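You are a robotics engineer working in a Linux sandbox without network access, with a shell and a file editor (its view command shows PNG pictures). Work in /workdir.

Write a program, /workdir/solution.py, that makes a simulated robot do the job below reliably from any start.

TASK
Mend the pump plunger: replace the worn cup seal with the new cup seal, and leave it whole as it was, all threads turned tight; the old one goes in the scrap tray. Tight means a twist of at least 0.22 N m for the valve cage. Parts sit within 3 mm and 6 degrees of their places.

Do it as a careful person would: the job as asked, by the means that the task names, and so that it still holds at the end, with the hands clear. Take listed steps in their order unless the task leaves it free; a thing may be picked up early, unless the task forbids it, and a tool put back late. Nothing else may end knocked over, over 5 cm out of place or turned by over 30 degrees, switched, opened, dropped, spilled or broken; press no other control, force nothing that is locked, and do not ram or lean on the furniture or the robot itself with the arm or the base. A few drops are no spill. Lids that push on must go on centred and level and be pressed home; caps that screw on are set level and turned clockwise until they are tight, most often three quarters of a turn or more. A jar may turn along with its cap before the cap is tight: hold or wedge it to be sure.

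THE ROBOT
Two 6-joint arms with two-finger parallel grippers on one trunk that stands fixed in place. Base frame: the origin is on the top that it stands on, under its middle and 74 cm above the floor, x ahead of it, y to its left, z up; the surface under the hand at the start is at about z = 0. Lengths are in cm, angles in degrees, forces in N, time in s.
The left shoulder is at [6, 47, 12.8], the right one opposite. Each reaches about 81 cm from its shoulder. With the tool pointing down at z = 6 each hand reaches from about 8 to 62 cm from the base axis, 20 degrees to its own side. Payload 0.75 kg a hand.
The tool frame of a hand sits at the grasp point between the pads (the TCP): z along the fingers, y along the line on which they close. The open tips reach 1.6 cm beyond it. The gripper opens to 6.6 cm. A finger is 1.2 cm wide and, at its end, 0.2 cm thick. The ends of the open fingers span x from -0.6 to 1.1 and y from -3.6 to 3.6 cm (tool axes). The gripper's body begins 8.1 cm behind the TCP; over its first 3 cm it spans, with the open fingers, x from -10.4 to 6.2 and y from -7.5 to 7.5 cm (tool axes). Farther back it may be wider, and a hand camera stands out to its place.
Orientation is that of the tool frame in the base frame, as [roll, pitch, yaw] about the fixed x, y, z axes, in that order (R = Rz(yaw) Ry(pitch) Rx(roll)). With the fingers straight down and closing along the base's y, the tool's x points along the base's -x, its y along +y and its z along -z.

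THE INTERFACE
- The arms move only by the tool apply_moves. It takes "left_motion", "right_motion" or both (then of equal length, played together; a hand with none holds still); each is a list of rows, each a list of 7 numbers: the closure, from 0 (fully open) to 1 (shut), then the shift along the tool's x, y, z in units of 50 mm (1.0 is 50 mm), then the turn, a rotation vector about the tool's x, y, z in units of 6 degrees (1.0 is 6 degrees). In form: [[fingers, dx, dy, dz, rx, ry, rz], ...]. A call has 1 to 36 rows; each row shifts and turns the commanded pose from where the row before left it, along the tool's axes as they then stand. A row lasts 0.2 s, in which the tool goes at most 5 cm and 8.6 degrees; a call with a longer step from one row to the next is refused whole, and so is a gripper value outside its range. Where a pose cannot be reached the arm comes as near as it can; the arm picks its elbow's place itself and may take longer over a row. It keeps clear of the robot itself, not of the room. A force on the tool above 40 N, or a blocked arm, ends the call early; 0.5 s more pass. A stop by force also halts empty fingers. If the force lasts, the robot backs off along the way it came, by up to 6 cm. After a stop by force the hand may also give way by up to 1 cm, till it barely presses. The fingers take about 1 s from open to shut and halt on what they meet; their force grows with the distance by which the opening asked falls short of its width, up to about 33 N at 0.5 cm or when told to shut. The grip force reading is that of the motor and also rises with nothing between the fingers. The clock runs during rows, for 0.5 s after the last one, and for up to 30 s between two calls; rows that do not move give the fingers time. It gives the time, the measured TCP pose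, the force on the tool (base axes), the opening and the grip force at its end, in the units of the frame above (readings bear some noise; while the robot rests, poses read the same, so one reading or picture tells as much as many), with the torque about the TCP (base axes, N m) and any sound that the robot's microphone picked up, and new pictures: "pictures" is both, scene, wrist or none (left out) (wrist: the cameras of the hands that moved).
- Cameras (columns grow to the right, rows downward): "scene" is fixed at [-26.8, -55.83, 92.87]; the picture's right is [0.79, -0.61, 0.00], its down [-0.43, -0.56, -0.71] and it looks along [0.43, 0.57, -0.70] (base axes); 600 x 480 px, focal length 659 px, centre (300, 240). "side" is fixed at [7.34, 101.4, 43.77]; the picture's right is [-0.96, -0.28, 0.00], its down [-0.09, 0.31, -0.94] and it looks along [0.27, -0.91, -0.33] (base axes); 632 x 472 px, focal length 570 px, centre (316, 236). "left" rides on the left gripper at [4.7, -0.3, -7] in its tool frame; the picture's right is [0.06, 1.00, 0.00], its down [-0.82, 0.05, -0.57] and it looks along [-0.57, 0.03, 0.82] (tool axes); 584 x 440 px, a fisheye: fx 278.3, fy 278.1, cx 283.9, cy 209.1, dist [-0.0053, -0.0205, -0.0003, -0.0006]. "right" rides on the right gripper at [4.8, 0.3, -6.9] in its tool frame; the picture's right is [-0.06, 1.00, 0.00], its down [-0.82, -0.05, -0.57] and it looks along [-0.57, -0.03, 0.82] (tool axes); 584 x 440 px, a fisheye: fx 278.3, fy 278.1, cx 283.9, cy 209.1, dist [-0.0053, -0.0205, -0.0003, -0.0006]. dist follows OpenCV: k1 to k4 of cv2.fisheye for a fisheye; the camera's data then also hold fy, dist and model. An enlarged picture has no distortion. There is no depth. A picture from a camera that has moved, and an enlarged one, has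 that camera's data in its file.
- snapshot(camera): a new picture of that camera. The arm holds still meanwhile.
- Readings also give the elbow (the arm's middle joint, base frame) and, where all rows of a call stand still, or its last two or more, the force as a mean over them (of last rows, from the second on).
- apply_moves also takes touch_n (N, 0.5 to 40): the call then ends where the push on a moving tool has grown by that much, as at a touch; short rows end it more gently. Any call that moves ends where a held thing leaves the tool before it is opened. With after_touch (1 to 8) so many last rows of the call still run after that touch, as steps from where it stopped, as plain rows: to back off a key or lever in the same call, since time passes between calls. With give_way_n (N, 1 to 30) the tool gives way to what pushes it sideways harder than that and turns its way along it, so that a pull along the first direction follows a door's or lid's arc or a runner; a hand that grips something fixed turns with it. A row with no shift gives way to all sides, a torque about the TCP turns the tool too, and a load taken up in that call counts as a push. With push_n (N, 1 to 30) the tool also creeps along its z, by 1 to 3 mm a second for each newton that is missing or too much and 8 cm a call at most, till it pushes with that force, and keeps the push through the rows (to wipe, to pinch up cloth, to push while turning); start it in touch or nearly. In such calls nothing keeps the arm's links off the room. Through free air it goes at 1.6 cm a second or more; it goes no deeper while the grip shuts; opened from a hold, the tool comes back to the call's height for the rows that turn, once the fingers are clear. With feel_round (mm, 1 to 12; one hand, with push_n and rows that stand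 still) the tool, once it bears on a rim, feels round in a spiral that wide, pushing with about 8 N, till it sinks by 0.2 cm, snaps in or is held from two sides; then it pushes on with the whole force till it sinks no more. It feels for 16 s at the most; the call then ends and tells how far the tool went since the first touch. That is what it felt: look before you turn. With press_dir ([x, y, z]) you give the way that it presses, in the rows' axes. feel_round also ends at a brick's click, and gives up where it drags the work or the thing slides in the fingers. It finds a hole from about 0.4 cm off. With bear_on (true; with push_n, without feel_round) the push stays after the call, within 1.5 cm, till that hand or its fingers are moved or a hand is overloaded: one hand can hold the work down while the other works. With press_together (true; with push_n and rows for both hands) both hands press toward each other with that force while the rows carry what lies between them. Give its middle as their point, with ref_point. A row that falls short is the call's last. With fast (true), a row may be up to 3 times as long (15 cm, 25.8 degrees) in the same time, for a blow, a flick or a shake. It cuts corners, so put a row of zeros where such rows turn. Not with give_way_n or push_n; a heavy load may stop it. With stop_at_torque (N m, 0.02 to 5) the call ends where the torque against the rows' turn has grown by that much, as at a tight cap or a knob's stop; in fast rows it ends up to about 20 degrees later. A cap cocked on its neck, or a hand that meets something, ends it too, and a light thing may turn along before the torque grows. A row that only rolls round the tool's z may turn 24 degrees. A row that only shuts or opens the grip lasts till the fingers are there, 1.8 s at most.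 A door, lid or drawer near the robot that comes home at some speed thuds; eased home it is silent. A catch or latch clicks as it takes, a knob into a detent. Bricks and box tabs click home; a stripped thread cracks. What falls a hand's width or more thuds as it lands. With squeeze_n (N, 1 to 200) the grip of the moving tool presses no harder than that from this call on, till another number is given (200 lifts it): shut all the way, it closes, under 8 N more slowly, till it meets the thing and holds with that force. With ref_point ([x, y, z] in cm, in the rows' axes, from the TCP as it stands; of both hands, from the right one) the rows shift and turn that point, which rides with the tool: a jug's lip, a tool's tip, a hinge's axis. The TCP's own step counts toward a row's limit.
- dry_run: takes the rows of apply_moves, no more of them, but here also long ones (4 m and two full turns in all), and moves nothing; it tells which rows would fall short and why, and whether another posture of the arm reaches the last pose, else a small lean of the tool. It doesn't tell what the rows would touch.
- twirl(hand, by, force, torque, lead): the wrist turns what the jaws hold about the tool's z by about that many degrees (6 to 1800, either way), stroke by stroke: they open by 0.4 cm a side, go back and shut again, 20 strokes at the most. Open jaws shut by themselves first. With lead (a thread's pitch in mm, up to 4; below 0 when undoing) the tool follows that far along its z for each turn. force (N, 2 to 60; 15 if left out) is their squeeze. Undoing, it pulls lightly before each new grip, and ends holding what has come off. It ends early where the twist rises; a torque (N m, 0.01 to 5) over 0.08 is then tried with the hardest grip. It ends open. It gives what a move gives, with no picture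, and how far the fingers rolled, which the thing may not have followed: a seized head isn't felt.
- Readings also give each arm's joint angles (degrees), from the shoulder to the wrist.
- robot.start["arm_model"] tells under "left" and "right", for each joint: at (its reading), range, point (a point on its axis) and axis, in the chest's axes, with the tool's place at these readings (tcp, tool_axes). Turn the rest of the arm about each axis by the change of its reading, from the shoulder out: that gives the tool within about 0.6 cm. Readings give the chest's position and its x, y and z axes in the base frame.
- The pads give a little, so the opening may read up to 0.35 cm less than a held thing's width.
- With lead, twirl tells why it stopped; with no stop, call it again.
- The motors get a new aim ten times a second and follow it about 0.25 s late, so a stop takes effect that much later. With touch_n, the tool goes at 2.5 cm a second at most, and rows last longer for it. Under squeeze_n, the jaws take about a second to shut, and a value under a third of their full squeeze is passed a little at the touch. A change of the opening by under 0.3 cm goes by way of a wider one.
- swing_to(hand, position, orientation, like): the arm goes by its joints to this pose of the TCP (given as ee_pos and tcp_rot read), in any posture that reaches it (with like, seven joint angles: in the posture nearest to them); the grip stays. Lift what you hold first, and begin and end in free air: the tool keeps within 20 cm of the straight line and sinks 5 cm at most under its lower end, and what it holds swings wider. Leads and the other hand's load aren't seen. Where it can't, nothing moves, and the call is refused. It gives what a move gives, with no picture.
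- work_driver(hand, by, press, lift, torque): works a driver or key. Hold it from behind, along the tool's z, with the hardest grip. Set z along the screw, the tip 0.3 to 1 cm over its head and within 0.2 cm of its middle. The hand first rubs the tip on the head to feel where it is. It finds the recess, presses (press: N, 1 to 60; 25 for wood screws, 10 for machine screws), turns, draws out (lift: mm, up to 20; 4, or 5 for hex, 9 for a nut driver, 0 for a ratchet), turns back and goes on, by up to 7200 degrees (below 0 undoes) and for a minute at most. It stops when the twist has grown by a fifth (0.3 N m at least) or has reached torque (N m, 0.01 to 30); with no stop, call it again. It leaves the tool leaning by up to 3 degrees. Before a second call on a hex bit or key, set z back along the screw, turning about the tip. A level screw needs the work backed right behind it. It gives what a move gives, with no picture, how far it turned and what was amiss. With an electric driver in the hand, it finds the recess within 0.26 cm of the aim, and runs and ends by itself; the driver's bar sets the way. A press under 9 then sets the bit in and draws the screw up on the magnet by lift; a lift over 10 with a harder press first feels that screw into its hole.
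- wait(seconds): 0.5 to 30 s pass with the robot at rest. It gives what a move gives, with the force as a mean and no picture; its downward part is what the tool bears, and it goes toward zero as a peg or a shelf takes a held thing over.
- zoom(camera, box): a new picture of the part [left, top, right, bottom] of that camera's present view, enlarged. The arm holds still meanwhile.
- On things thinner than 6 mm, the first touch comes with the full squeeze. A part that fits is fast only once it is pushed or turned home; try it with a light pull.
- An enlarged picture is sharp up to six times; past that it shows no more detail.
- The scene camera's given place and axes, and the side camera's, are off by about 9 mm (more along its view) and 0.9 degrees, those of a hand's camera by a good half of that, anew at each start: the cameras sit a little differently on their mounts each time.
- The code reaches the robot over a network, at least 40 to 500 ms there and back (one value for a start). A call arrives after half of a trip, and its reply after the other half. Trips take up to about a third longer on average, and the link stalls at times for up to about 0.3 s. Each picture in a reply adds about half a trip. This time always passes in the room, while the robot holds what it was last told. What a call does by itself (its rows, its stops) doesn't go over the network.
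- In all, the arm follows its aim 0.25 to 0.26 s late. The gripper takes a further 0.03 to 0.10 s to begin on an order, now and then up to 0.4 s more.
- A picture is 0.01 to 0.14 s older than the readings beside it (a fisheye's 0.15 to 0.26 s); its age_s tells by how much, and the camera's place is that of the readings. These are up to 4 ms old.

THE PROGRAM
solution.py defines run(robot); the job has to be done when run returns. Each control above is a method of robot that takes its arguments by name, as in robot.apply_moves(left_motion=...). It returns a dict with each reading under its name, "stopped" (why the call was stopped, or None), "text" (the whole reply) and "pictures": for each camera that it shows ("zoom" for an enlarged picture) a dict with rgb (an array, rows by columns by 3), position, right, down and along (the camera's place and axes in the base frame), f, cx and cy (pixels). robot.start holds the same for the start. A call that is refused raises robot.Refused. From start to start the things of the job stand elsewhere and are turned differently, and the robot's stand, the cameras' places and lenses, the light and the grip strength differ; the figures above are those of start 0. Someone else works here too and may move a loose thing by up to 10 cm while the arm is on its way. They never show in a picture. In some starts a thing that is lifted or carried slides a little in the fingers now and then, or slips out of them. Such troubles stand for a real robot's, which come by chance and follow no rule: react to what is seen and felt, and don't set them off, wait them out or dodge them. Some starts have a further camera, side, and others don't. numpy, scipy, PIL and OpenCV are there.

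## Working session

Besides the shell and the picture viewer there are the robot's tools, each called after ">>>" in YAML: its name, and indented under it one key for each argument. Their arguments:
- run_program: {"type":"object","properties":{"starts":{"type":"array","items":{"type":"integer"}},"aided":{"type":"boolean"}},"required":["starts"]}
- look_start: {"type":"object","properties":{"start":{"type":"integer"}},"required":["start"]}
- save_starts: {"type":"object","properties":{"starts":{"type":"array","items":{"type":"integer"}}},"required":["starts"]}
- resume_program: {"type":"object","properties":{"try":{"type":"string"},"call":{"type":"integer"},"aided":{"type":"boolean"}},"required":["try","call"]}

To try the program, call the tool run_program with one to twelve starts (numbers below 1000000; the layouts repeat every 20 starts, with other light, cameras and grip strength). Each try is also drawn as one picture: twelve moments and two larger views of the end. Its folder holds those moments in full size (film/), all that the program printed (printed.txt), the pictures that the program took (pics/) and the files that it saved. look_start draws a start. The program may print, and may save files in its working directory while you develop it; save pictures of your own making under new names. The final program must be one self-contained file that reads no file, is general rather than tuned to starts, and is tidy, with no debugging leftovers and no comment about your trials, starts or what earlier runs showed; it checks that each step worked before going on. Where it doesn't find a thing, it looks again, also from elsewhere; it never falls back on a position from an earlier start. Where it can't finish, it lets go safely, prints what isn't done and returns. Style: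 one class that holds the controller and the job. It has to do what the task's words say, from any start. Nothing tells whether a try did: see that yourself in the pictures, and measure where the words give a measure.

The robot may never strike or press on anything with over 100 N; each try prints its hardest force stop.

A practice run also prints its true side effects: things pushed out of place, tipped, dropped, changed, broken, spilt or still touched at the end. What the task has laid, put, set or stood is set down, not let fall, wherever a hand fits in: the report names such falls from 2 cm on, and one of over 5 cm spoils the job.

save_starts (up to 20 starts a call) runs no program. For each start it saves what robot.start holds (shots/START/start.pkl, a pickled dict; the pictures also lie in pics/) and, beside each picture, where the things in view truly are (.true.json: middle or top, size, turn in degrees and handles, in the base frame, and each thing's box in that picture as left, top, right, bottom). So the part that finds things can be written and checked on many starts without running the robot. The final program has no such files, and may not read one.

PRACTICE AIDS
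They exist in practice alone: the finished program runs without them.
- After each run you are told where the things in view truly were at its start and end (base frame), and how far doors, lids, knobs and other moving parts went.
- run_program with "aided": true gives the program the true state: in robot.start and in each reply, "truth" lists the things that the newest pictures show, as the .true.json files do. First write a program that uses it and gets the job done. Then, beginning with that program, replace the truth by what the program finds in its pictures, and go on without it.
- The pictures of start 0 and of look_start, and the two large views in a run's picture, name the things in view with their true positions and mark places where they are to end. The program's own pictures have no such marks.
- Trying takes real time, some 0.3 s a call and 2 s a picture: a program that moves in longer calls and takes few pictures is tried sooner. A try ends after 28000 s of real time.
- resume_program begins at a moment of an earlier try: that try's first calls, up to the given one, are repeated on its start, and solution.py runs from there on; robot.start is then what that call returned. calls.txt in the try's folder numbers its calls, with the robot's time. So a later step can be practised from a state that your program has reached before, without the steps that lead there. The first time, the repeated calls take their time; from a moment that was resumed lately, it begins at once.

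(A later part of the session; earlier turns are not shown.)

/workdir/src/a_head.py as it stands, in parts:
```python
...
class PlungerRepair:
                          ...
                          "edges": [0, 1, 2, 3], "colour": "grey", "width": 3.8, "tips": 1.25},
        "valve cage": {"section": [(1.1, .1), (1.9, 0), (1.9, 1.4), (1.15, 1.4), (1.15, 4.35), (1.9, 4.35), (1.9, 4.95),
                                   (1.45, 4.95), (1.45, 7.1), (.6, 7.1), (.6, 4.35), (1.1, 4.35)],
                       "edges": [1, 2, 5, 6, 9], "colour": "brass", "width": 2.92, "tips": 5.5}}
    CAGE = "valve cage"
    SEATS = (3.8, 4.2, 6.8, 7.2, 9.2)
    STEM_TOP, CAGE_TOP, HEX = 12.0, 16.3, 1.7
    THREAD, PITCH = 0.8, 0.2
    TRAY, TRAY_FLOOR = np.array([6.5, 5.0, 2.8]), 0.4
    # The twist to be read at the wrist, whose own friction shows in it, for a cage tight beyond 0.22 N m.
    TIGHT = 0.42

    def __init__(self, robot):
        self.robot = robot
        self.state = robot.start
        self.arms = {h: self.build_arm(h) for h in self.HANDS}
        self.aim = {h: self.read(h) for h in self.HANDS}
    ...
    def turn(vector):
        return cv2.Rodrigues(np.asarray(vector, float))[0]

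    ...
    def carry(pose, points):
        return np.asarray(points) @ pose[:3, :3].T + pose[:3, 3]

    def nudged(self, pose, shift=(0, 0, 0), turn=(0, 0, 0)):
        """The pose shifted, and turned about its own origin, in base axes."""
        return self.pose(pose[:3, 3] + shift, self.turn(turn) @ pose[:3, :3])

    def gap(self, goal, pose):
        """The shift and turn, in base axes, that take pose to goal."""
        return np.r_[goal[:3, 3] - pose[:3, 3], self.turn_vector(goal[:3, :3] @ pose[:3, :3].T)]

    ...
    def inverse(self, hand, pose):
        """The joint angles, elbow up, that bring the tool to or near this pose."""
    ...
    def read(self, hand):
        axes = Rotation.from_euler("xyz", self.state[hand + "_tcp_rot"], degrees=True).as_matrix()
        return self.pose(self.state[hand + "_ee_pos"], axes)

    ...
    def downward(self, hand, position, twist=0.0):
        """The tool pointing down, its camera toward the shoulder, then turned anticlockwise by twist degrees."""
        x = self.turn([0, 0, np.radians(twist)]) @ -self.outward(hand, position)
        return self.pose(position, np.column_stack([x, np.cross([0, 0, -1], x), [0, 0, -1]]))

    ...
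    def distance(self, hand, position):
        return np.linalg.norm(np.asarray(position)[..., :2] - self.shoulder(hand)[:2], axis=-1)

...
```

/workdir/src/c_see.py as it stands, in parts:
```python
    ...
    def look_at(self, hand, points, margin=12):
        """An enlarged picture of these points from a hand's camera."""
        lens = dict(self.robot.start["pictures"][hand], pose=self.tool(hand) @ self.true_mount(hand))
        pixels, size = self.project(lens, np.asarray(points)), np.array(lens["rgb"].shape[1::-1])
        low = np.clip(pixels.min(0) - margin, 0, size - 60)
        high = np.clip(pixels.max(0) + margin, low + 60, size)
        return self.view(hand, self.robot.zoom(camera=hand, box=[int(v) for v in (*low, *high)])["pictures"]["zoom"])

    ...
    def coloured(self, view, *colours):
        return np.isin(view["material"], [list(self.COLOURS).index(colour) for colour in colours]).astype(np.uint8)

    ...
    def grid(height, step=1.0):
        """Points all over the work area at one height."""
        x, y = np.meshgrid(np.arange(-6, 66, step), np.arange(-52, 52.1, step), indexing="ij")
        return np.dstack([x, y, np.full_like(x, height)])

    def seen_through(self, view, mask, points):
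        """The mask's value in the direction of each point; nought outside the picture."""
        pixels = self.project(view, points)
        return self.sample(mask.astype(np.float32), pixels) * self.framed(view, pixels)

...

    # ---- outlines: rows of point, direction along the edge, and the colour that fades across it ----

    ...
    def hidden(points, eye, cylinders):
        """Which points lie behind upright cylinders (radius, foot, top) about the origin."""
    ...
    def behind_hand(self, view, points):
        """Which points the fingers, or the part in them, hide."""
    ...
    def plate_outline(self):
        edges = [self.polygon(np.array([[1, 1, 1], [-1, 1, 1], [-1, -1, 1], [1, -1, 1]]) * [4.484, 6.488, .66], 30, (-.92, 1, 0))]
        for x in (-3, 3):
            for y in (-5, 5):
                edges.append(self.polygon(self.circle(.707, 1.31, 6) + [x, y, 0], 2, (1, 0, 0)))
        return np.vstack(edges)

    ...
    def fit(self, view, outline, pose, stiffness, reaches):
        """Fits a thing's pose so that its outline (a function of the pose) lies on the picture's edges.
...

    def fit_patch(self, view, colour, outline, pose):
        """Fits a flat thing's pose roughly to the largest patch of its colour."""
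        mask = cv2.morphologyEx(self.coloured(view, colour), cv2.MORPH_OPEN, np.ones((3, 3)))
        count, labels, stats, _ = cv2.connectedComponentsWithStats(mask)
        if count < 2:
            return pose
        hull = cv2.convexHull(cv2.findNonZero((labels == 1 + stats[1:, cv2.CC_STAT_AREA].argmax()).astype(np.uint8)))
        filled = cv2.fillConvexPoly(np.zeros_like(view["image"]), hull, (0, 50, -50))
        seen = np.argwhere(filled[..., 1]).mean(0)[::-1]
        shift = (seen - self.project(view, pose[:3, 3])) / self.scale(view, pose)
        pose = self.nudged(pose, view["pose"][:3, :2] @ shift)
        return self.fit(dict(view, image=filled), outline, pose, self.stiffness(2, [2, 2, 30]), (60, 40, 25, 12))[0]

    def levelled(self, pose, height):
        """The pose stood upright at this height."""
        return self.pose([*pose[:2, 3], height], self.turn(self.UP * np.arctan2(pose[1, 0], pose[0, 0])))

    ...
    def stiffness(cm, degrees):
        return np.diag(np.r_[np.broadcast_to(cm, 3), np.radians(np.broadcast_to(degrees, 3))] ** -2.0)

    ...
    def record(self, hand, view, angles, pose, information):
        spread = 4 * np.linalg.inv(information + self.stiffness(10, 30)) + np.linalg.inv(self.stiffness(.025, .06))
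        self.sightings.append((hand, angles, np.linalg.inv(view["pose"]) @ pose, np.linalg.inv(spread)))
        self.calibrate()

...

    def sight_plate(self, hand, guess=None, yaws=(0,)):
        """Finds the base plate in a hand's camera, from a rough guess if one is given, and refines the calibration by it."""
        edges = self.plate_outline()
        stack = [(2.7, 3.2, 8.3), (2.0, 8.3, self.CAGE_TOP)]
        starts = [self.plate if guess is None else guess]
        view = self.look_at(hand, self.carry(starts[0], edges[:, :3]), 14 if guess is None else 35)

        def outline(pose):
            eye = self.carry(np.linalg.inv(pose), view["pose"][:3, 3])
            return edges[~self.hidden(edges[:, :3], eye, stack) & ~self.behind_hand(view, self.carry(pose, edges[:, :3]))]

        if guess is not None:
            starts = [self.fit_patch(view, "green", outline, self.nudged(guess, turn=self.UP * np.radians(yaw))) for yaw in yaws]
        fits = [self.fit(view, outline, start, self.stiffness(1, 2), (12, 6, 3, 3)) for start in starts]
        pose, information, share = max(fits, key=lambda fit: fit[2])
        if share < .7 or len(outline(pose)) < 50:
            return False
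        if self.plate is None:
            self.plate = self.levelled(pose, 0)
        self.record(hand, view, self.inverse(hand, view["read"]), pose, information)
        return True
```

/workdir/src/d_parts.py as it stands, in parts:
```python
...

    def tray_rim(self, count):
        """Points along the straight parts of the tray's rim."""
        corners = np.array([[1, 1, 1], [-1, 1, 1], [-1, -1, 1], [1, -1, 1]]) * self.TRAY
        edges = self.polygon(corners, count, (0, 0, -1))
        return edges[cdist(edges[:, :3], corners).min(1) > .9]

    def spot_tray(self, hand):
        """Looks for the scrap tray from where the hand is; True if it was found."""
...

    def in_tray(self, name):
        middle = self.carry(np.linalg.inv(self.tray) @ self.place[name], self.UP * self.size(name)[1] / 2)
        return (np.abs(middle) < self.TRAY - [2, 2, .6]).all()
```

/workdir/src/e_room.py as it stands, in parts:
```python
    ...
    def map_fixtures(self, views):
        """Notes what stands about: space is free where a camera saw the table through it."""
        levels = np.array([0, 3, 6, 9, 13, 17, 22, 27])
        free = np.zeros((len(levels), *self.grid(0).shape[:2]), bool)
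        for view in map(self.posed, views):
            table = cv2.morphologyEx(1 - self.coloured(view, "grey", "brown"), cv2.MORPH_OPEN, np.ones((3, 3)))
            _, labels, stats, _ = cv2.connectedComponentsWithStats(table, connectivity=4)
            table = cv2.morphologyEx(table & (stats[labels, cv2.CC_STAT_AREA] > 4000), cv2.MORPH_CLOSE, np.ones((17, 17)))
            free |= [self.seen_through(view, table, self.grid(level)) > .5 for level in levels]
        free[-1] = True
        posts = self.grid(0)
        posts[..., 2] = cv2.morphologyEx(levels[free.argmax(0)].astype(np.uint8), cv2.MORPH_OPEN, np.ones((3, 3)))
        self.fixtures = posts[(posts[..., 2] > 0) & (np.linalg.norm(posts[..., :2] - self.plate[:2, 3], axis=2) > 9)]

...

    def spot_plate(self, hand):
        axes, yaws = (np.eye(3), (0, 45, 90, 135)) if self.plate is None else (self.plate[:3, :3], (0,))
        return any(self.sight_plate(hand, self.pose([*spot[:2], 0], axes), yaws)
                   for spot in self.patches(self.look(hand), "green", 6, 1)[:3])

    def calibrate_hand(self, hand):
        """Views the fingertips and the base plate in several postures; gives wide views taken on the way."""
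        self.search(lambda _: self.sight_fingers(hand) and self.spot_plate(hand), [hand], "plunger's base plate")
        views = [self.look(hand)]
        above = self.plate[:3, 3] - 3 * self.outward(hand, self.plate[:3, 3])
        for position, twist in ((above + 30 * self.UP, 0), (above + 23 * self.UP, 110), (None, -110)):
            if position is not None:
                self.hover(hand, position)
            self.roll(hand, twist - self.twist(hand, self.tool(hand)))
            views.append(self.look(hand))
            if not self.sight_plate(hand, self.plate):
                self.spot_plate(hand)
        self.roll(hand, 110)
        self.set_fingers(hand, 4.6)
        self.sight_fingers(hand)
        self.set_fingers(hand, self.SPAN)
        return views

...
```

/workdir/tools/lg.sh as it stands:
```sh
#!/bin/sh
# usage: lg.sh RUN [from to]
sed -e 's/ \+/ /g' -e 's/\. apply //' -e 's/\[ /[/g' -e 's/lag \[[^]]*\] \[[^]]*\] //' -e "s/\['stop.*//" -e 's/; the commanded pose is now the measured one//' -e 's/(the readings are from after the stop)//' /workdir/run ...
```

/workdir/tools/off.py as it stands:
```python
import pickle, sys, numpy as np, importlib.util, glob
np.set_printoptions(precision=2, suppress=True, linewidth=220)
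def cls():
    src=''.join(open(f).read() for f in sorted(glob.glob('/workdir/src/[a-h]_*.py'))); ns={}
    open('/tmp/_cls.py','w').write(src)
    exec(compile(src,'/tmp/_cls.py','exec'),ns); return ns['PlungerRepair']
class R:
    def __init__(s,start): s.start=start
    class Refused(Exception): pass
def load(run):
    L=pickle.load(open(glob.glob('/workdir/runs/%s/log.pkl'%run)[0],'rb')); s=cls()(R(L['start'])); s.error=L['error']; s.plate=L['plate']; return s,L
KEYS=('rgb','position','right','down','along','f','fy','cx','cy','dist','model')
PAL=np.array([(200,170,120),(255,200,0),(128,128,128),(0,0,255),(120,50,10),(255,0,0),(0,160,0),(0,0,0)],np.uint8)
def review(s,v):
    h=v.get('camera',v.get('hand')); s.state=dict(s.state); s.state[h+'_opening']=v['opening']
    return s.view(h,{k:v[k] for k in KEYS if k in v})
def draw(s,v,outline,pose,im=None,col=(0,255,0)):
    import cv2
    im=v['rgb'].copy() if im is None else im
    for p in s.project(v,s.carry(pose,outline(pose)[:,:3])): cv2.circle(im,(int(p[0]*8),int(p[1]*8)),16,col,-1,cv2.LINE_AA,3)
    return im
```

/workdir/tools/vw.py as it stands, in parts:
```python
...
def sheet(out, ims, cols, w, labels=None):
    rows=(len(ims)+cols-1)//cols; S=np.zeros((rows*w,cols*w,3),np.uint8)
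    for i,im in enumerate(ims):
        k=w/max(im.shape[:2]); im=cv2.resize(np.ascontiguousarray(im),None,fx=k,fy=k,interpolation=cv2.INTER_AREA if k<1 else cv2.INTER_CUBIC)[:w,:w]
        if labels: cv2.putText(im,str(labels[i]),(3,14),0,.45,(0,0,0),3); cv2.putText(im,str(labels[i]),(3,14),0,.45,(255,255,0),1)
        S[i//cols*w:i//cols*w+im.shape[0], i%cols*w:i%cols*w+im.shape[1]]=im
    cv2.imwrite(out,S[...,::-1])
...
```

View /workdir/pics/v.png

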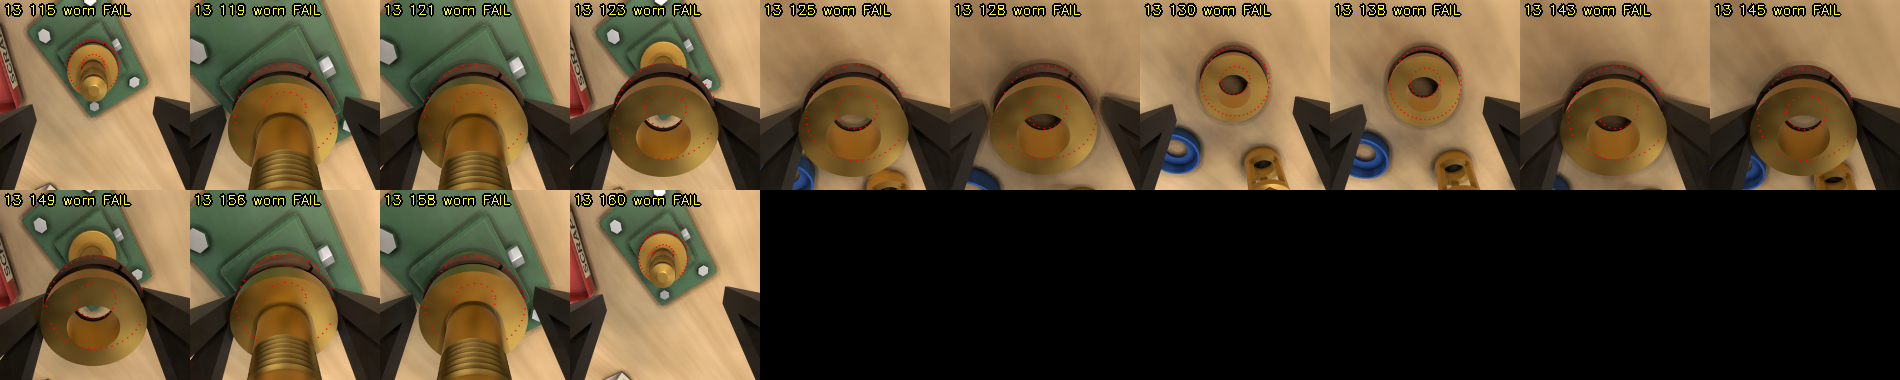

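```bash
cd /workdir; python3 - <<'E'
c=open('src/c_see.py').read()
c=c.replace(c[c.index("    def fit_patch(self"):c.index("    def levelled(self")],"")
c=c.replace('''    # ---- outlines: rows''','''    def footprint(self, view, colour, box):
        """The pose of a box of this colour (half length, half width, height) on the table, or None if none shows."""
        solid = np.float32(self.coloured(view, colour)) - self.coloured(view, "wood")
        points = self.grid(0, .25)
        solid = np.minimum(*(self.seen_through(view, solid, points + height * self.UP) for height in (0, box[2])))
        near, best, most = np.mgrid[-40:41, -40:41].transpose(1, 2, 0) * .25, None, .62
        for yaw in np.radians(range(-90, 90, 4)):
            outside = (np.abs(near @ self.turn(yaw * self.UP)[:2, :2]) - box[:2]).max(2)
            kernel = np.clip(-8 * outside, -1, 1) * (outside < 1.3)
            _, score, _, (column, row) = cv2.minMaxLoc(cv2.filter2D(solid, -1, kernel / np.abs(kernel).sum()))
            if score > most:
                best, most = self.pose(points[row, column], self.turn(yaw * self.UP)), score
        return best

    # ---- outlines: rows''')
c=c[:c.index("    def sight_plate(self")]+'''    def sight_plate(self, hand, guess):
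        """Finds the base plate in a hand's camera, near a guess, and refines the calibration by it."""
        edges = self.plate_outline()
        stack = [(2.7, 3.2, 8.3), (2.0, 8.3, self.CAGE_TOP)]
        view = self.look_at(hand, self.carry(guess, edges[:, :3]), 16)

        def outline(pose):
            eye = self.carry(np.linalg.inv(pose), view["pose"][:3, 3])
            return edges[~self.hidden(edges[:, :3], eye, stack) & ~self.behind_hand(view, self.carry(pose, edges[:, :3]))]

        fits = [self.fit(view, outline, guess, self.stiffness(1, 3), (*wide, 12, 6, 3, 3)) for wide in ((), (40, 24))]
        pose, information, share = max(fits, key=lambda fit: fit[2])
        if share < .7 or len(outline(pose)) < 50:
            return False
        if self.plate is None:
            self.plate = self.levelled(pose, 0)
        self.record(hand, view, self.inverse(hand, view["read"]), pose, information)
        return True

    def spot_plate(self, view):
        """Looks for the base plate in a wide view just taken, and sights it."""
        guess = self.footprint(view, "green", self.PLATE)
        if guess is not None and self.plate is not None and guess[:3, 0] @ self.plate[:3, 0] < 0:
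            guess = self.nudged(guess, turn=np.pi * self.UP)
        return guess is not None and self.sight_plate(view["hand"], guess)
'''
c=c.replace("* [4.484, 6.488, .66], 30","* self.PLATE, 30")
open('src/c_see.py','w').write(c)
a=open('src/a_head.py').read()
a=a.replace('''    TRAY, TRAY_FLOOR = np.array([6.5, 5.0, 2.8]), 0.4''','''    PLATE, TRAY, TRAY_FLOOR = np.array([4.484, 6.488, .66]), np.array([6.5, 5.0, 2.8]), 0.4''')
open('src/a_head.py','w').write(a)
d=open('src/d_parts.py').read()
d=d.replace(d[d.index("    def tray_rim(self"):d.index("    def in_tray(self")],'''    def spot_tray(self, view):
        found = self.footprint(view, "red", self.TRAY)
        self.tray = self.tray if found is None else found
        return found is not None

''')
open('src/d_parts.py','w').write(d)
e=open('src/e_room.py').read()
e=e.replace(e[e.index("    def spot_plate(self"):e.index("    def calibrate_hand(self")],"")
e=e.replace('''1 - self.coloured(view, "grey", "brown")''','''1 - self.coloured(view, "grey", "brown", "black")''')
open('src/e_room.py','w').write(e)
E
cat > /tmp/t1.py <<'E'
import sys; sys.path.insert(0,'/workdir/tools')
from off import *; from vw import sheet
import cv2, time
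ims=[];lab=[]
mm=cv2.minMaxLoc; top=[0]
def spy(a):
    r=mm(a); top[0]=max(top[0],r[1]); return r
cv2.minMaxLoc=spy
for st in (0,1,2,3,4,6,8,13):
    s,L=load('007_start%d'%st); tr={t['name']+('' if t['name']!='cup seal' or t['centre'][2]<2 else '2'):t for t in L['start']['truth']}; S=np.array(tr['valve cage']['centre'])*[1,1,0]
    V=[review(s,v) for v in L['views'] if v.get('model')=='fisheye']
    s.map_fixtures(V)
    tray=s.carry(s.plate,np.array(tr['scrap']['top'])-S); out=[]
    for v in V:
        top[0]=0; t=time.time(); T=s.footprint(v,'red',s.TRAY); t=time.time()-t; a=top[0]; top[0]=0; G=s.footprint(v,'green',s.PLATE)
        out.append('T %.2f %s G %.2f %s'%(a,'-' if T is None else '%.1f %d'%(np.linalg.norm(T[:2,3]-tray[:2]),(np.degrees(np.arctan2(T[1,0],T[0,0]))-tr['scrap']['yaw']+90)%180-90),top[0],'-' if G is None else '%.1f %d'%(np.linalg.norm((G-s.plate)[:2,3]),np.degrees(s.gap(G,s.plate)[5]))))
    print(st,'%.1fs'%t,' | '.join(out))
    H=np.zeros((72,105),np.uint8); H[(s.fixtures[:,0]+6).astype(int),(s.fixtures[:,1]+52).astype(int)]=s.fixtures[:,2]*8+30
    ims+=[v['rgb'],PAL[v['material']],np.dstack([H[::-1,::-1]]*3)]; lab+=[st]*3
sheet('/workdir/pics/v.png',ims,6,290,lab)
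E
python3 /tmp/t1.py
```

```text
0 0.4s T 0.80 0.3 -7 G 0.27 - | T 0.69 0.3 -7 G 0.19 - | T 0.93 0.1 1 G 0.63 0.1 -1 | T 0.87 0.1 1 G 0.61 - | T 0.55 - G 0.61 - | T 0.88 0.1 1 G 0.63 0.1 -1
1 0.4s T 0.18 - G 0.61 - | T 0.93 0.1 2 G 0.60 - | T 0.93 0.1 2 G 0.59 - | T 0.64 0.3 2 G 0.61 - | T 0.78 0.2 2 G 0.60 - | T 0.84 0.2 2 G 0.60 -
2 0.3s T 0.39 - G 0.29 - | T 0.92 0.2 -5 G 0.19 - | T 0.94 0.2 -1 G 0.56 - | T 0.26 - G 0.58 - | T 0.86 0.2 -5 G 0.57 - | T 0.87 0.2 -5 G 0.57 -
3 0.3s T 0.18 - G 0.34 - | T 0.72 0.2 2 G 0.18 - | T 0.93 0.1 2 G 0.63 0.1 -1 | T 0.67 0.3 2 G 0.60 - | T 0.88 0.2 2 G 0.59 - | T 0.90 0.1 2 G 0.62 -
4 0.3s T 0.18 - G 0.31 - | T 0.50 - G 0.19 - | T 0.90 0.4 2 G 0.59 - | T 0.91 0.4 2 G 0.59 - | T 0.84 0.0 2 G 0.58 - | T 0.87 0.0 2 G 0.64 0.1 -1
6 0.3s T 0.26 - G 0.26 - | T 0.58 - G 0.60 - | T 0.57 - G 0.57 - | T 0.31 - G 0.57 - | T 0.61 - G 0.54 - | T 0.21 - G 0.60 -
8 0.3s T 0.17 - G 0.25 - | T 0.91 0.6 -1 G 0.21 - | T 0.37 - G 0.58 - | T 0.70 0.2 -1 G 0.55 - | T 0.90 0.2 -1 G 0.59 - | T 0.61 - G 0.59 -
13 0.3s T 0.17 - G 0.26 - | T 0.90 0.4 2 G 0.18 - | T 0.62 - G 0.60 - | T 0.48 - G 0.61 - | T 0.48 - G 0.59 - | T 0.86 0.3 -2 G 0.63 0.0 -1
```

View /workdir/pics/v.png

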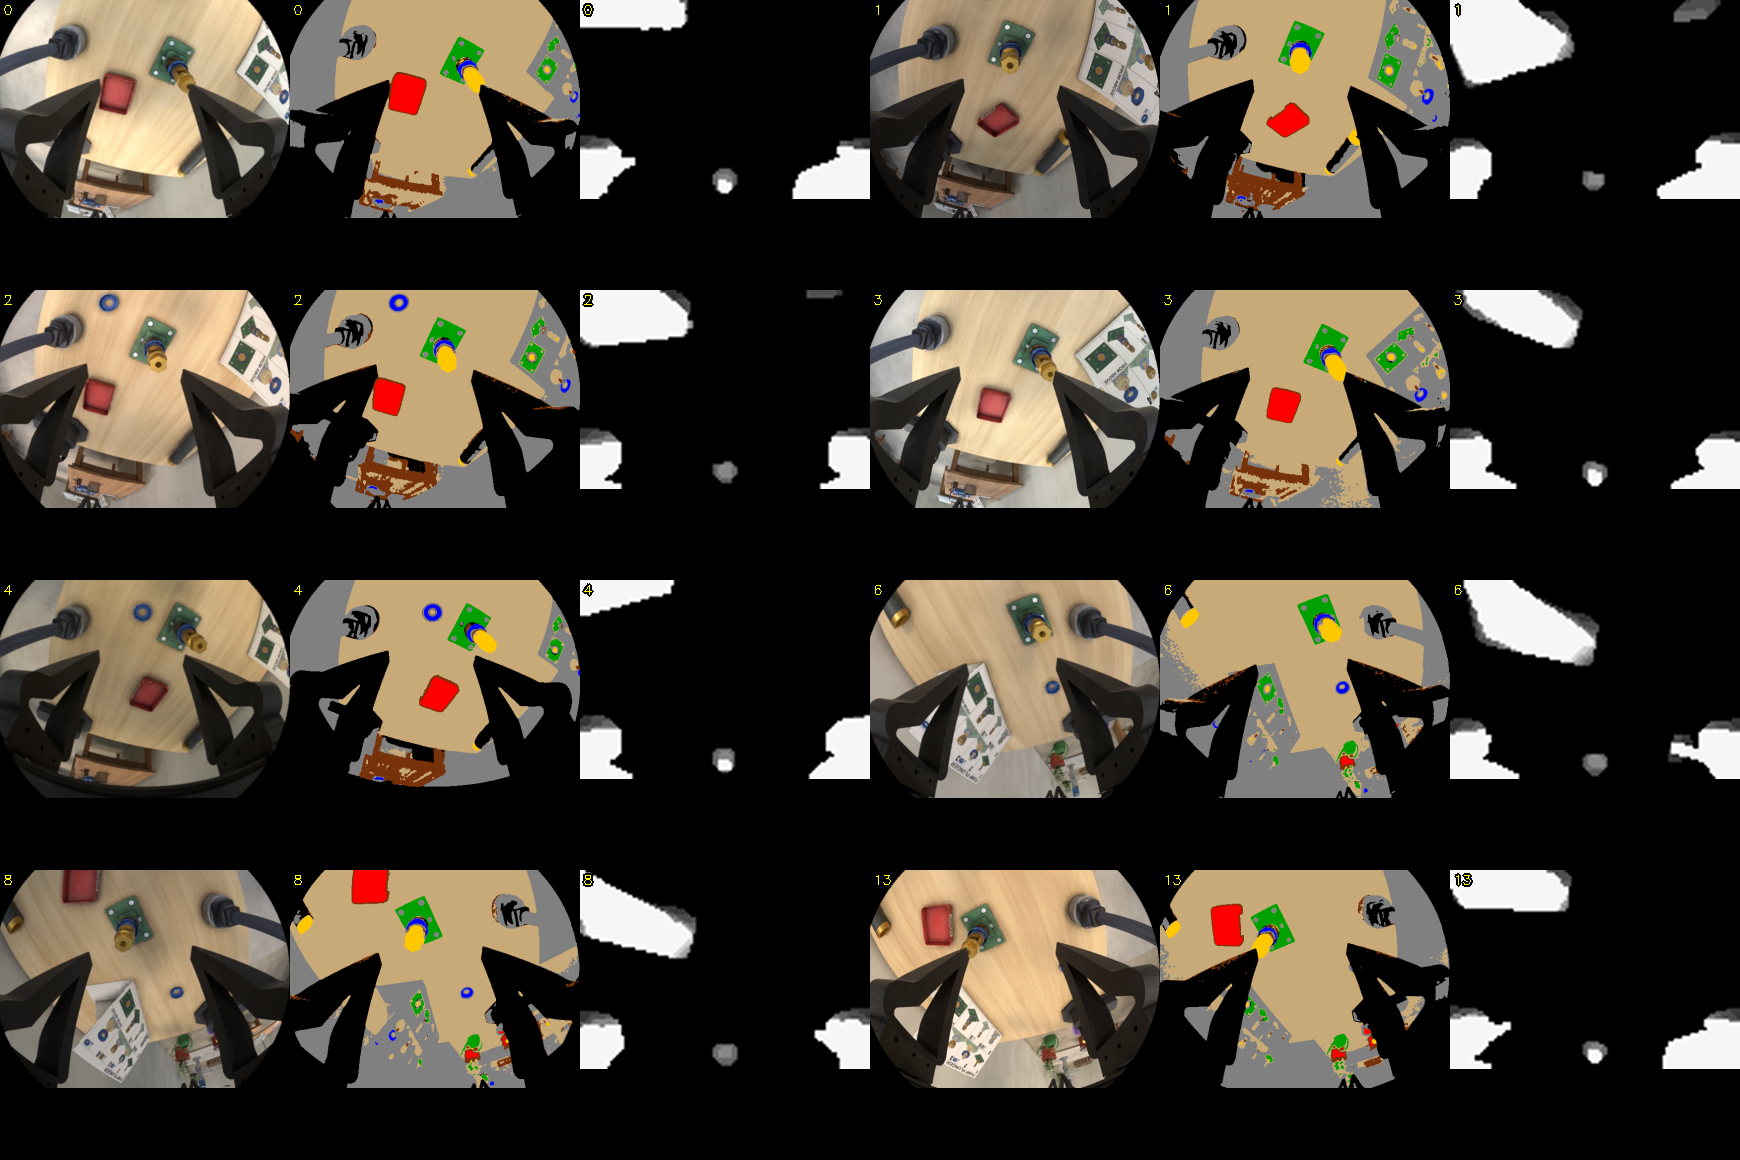

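```bash
cd /workdir; cat > /tmp/t7.py <<'E'
import sys; sys.path.insert(0,'/workdir/tools')
from off import *
import json
s,L=load('007_start3'); print(np.degrees(s.arms['left']['range']).T, np.degrees(s.arms['left']['at']))
for st in range(20):
    T={}
    for f in glob.glob('/workdir/shots/%d/pics/*.true.json'%st):
        j=json.load(open(f)); j=j if isinstance(j,list) else j.get('things',j)
        for t in j:
            p=np.array(t.get('centre',t.get('top'))); T[t['name']+('2' if t['name']=='cup seal' and p[2]>2 else '')]=p
    print(st,' '.join('%s %s L%.0f R%.0f |'%(k[:5],T[k][:2],s.distance('left',T[k]),s.distance('right',T[k])) for k in ('valve cage','cup seal','scrap') if k in T))
E
python3 /tmp/t7.py; tools/lg.sh 006_start0 | grep -n "===\|TIGHT\|PULL" | head -20; sed -n '/^def experiment/,$p' src/exp2.py | tail -32
```

```text
[[-175. -104.    2. -175. -105. -175.]
 [ 175.   70.  178.  175.  126.  175.]] [ 49.03  -0.23  73.7    0.03 107.12  49.  ]
0 valve [30.5  5. ] L49 R57 | cup s [21.4 27.6] L25 R76 | scrap [ 19.2 -11.8] L60 R38 |
1 valve [20.5  5. ] L44 R54 | cup s [ 8.7 18.8] L28 R66 | scrap [ 26.7 -21.1] L71 R33 |
2 valve [25.5  5. ] L46 R56 | cup s [ 9.8 11.2] L36 R58 | scrap [ 16.4 -19.7] L68 R29 |
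3 valve [30.5  5. ] L49 R57 | cup s [21.5 25.5] L27 R74 | scrap [ 25.8 -19.2] L69 R34 |
4 valve [30.5 10. ] L44 R62 | cup s [18.7  9.4] L40 R58 | scrap [ 32.6 -16.1] L68 R41 |
5 valve [30.5 -5. ] L57 R49 | cup s [41.6 -3.8] L62 R56 | scrap [ 40.6 -22.3] L77 R43 |
6 valve [15.5 -5. ] L53 R43 | cup s [16.3 20. ] L29 R68 | scrap [  6.1 -25. ] L72 R22 |
7 valve [30.5 10. ] L44 R62 | cup s [16.2 26.1] L23 R74 | scrap [42.1 -9.1] L67 R52 |
8 valve [25.5 -5. ] L56 R46 | cup s [20.6 25.4] L26 R74 | scrap [ 31.6 -22.8] L74 R35 |
9 valve [20.5  0. ] L49 R49 | cup s [13.2 10.3] L37 R58 | scrap [ 11.5 -20.2] L67 R27 |
10 valve [25.5  5. ] L46 R56 | cup s [18.  14.9] L34 R63 | scrap [ 26.5 -19.3] L69 R34 |
11 valve [20.5 -5. ] L54 R44 | cup s [18.1 11.7] L37 R60 | scrap [ 27.2 -23.2] L73 R32 |
12 valve [20.5 10. ] L40 R59 | cup s [18.7 24. ] L26 R72 | scrap [31.6 -8.8] L61 R46 |
13 valve [30.5 -5. ] L57 R49 | cup s [10.  17.3] L30 R64 | scrap [ 42.8 -13.4] L71 R50 |
14 valve [20.5  0. ] L49 R49 | cup s [16.9 17.2] L32 R65 | scrap [ 14.2 -17.6] L65 R31 |
15 valve [25.5  0. ] L51 R51 | cup s [26.5 24.6] L30 R74 | scrap [ 36.3 -21.1] L75 R40 |
16 valve [25.5  5. ] L46 R56 | cup s [16.5 20. ] L29 R68 | scrap [ 25.8 -20.1] L70 R33 |
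17 valve [30.5  5. ] L49 R57 | cup s [40.5 -3.6] L61 R55 | scrap [ 30.5 -20.3] L72 R36 |
18 valve [30.5 10. ] L44 R62 | cup s [45.8 12.6] L53 R72 | scrap [ 22.9 -15.5] L65 R36 |
19 valve [20.5  5. ] L44 R54 | cup s [22.8 23.8] L29 R73 | scrap [ 12.9 -11.3] L59 R36 |
27:#26 PULL 270.82051278568565 0.0023366398547182143
37:#35 PULL 570.2133726606894 0.010093532393888438
48:#45 PULL 870.1270005985439 0.010134564661811396
59:#55 PULL 1170.234075842639 0.012679627756970291
71:#66 PULL 1469.442154316997 0.6168102688989379
        s.set_fingers(h, 4.6); s.roll(h, -300); tw = s.twist(h); z += .16
    s.watch(S + 14 * Z)
    s.go(h, s.nudged(s.tool(h), 4 * Z), pace=.5); peek('valve cage'); s.watch(S + 14 * Z)
    up = s.tool(h)
    s.roll(h, -150); peek('valve cage')
    P = S - 15 * u
    s.go(h, s.downward(h, P + 22 * Z)); s.sight_plate(h)
    s.go(h, s.downward(h, P + 9 * Z)); peek('valve cage')
    for zz in (8, 7.5, 7.1, 6.8, 6.5): s.go(h, s.downward(h, P + zz * Z), pace=.3)
    peek('valve cage'); s.set_fingers(h, 4.6); peek('valve cage'); s.watch(P + 4 * Z)
    s.go(h, s.downward(h, P + 12 * Z), pace=1); peek('valve cage')
    s.go(h, s.downward(h, P + 18 * Z)); s.sight_plate(h)
    s.go(h, s.downward(h, S + 15 * Z)); s.sight_plate(h); peek()
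    s.go(h, s.downward(h, P + 15 * Z)); s.settle(h, s.downward(h, P + 10 * Z)); s.settle(h, s.downward(h, P + 7.1 * Z))
    s.set_fingers(h, 0); held = s.tool(h)[2, 3]; peek('valve cage')
    s.go(h, s.downward(h, P + 22 * Z)); s.roll(h, 150)
    s.go(h, s.downward(h, S + (held + 13.5) * Z, 150)); s.sight_plate(h); S = s.plate[:3, 3].copy()
    s.settle(h, s.downward(h, S + (held + 12.5) * Z, 150)); peek('valve cage'); s.watch(S + 14 * Z)
    T = s.tool(h)
    for zz in (11.5, 11, 10.5, 10, 9.6, 9.2):
        s.go(h, s.nudged(s.tool(h), (held + zz - s.tool(h)[2, 3]) * Z), pace=.3); peek('valve cage')
        if s.tool(h)[2, 3] - held - zz > .45: break
    for i in range(10):
        for k in range(3):
            ok = s.roll(h, -100, rise=-.05, pace=12, stop_at_torque=.3); peek('valve cage')
            if not ok: break
        if not ok: break
        s.set_fingers(h, 4.6); s.roll(h, 300); s.set_fingers(h, 0)
    s.send(h, [s.aim[h]] * 4)
    for k in range(4): s.roll(h, -2); s.send(h, [s.aim[h]] * 3)
    peek('valve cage')
    s.set_fingers(h, 4.6); s.go(h, s.nudged(s.tool(h), 5 * Z)); peek('valve cage'); s.watch(S + 10 * Z)
```

```bash
cd /workdir; df -h . | tail -1; du -sh runs; ls runs/007_start3; ls runs/007_start3/pics | head -24 | tr '\n' ' '; head -5 runs/007_start3/calls.txt | cut -c1-150; python3 - <<'E'
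import sys; sys.path.insert(0,'/workdir/tools')
from off import *
import cv2
s,L=load('007_start3')
for r in (20,30,40,50,54,56,57,58):
    print(r,[np.degrees(s.inverse('left',s.downward('left',[6+r*.7071,47-r*.7071,z]))).round() for z in (2,6)])
last=None
for c in L['calls']:
    for t in c[3].get('truth') or []:
        if t['name']=='seal spacer' and t['centre']!=last: last=t['centre']; print(c[0],last,c[3]['left_ee_pos'])
v=L['views'][5]; print(v['n'],[ (f,np.abs(cv2.imread(f)[...,::-1].astype(int)-v['rgb']).max()) for f in sorted(glob.glob('runs/007_start3/pics/*zoom*.png'))[:2]])
E
```

```text
/dev/vda        252G  3.2G   78G   4% /
1.5G	runs
calls.txt
film
film.png
log.pkl
log.txt
pics
printed.txt
solution.py
000_left.json 000_left.png 000_right.json 000_right.png 000_scene.json 000_scene.png 000_side.json 000_side.png 003_scene.json 003_scene.png 004_side.json 004_side.png 005_left.json 005_left.png 006_right.json 006_right.png 008_right.json 008_right.png 009_zoom.json 009_zoom.png 010_zoom.json 010_zoom.png 013_right.json 013_right.png 1 2.3 s apply_moves
2 4.4 s apply_moves
3 4.7 s snapshot
4 5.0 s snapshot
5 5.4 s snapshot
20 [array([ 45., -13., 149.,  -0.,  45.,  -0.]), array([ 45., -20., 145.,  -0.,  55.,  -0.])]
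30 [array([ 45.,   4., 129.,  -0.,  47.,  -0.]), array([ 45.,  -1., 126.,  -0.,  56.,  -0.])]
40 [array([ 45.,  19., 106.,  -0.,  55.,  -0.]), array([ 45.,  15., 103.,  -0.,  62.,  -0.])]
50 [array([45., 36., 77., -0., 67., -0.]), array([45., 33., 74., -0., 73., -0.])]
54 [array([45., 44., 62., -0., 74., -0.]), array([45., 42., 58., -0., 80., -0.])]
56 [array([45., 49., 52., -0., 79., -0.]), array([45., 47., 48., -0., 85., -0.])]
57 [array([45., 52., 46., -0., 81., -0.]), array([45., 51., 41., -0., 88., -0.])]
58 [array([45., 56., 40., -0., 85., -0.]), array([45., 55., 33., -0., 92., -0.])]
1 [30.5, 5.0, 5.5] [24.06, 36.23, 33.24]
107 [30.6, 5.0, 5.5] [30.5, 4.39, 7.22]
109 [30.5, 4.9, 14.6] [30.47, 4.31, 16.32]
111 [29.6, 31.0, 3.2] [29.86, 30.64, 4.91]
113 [29.5, 31.1, 1.3] [29.76, 30.67, 3.02]
173 [30.0, 27.3, 1.3] [29.94, 30.59, 7.39]Traceback (most recent call last):
  File "<stdin>", line 10, in <module>
KeyError: 'left_ee_pos'
```

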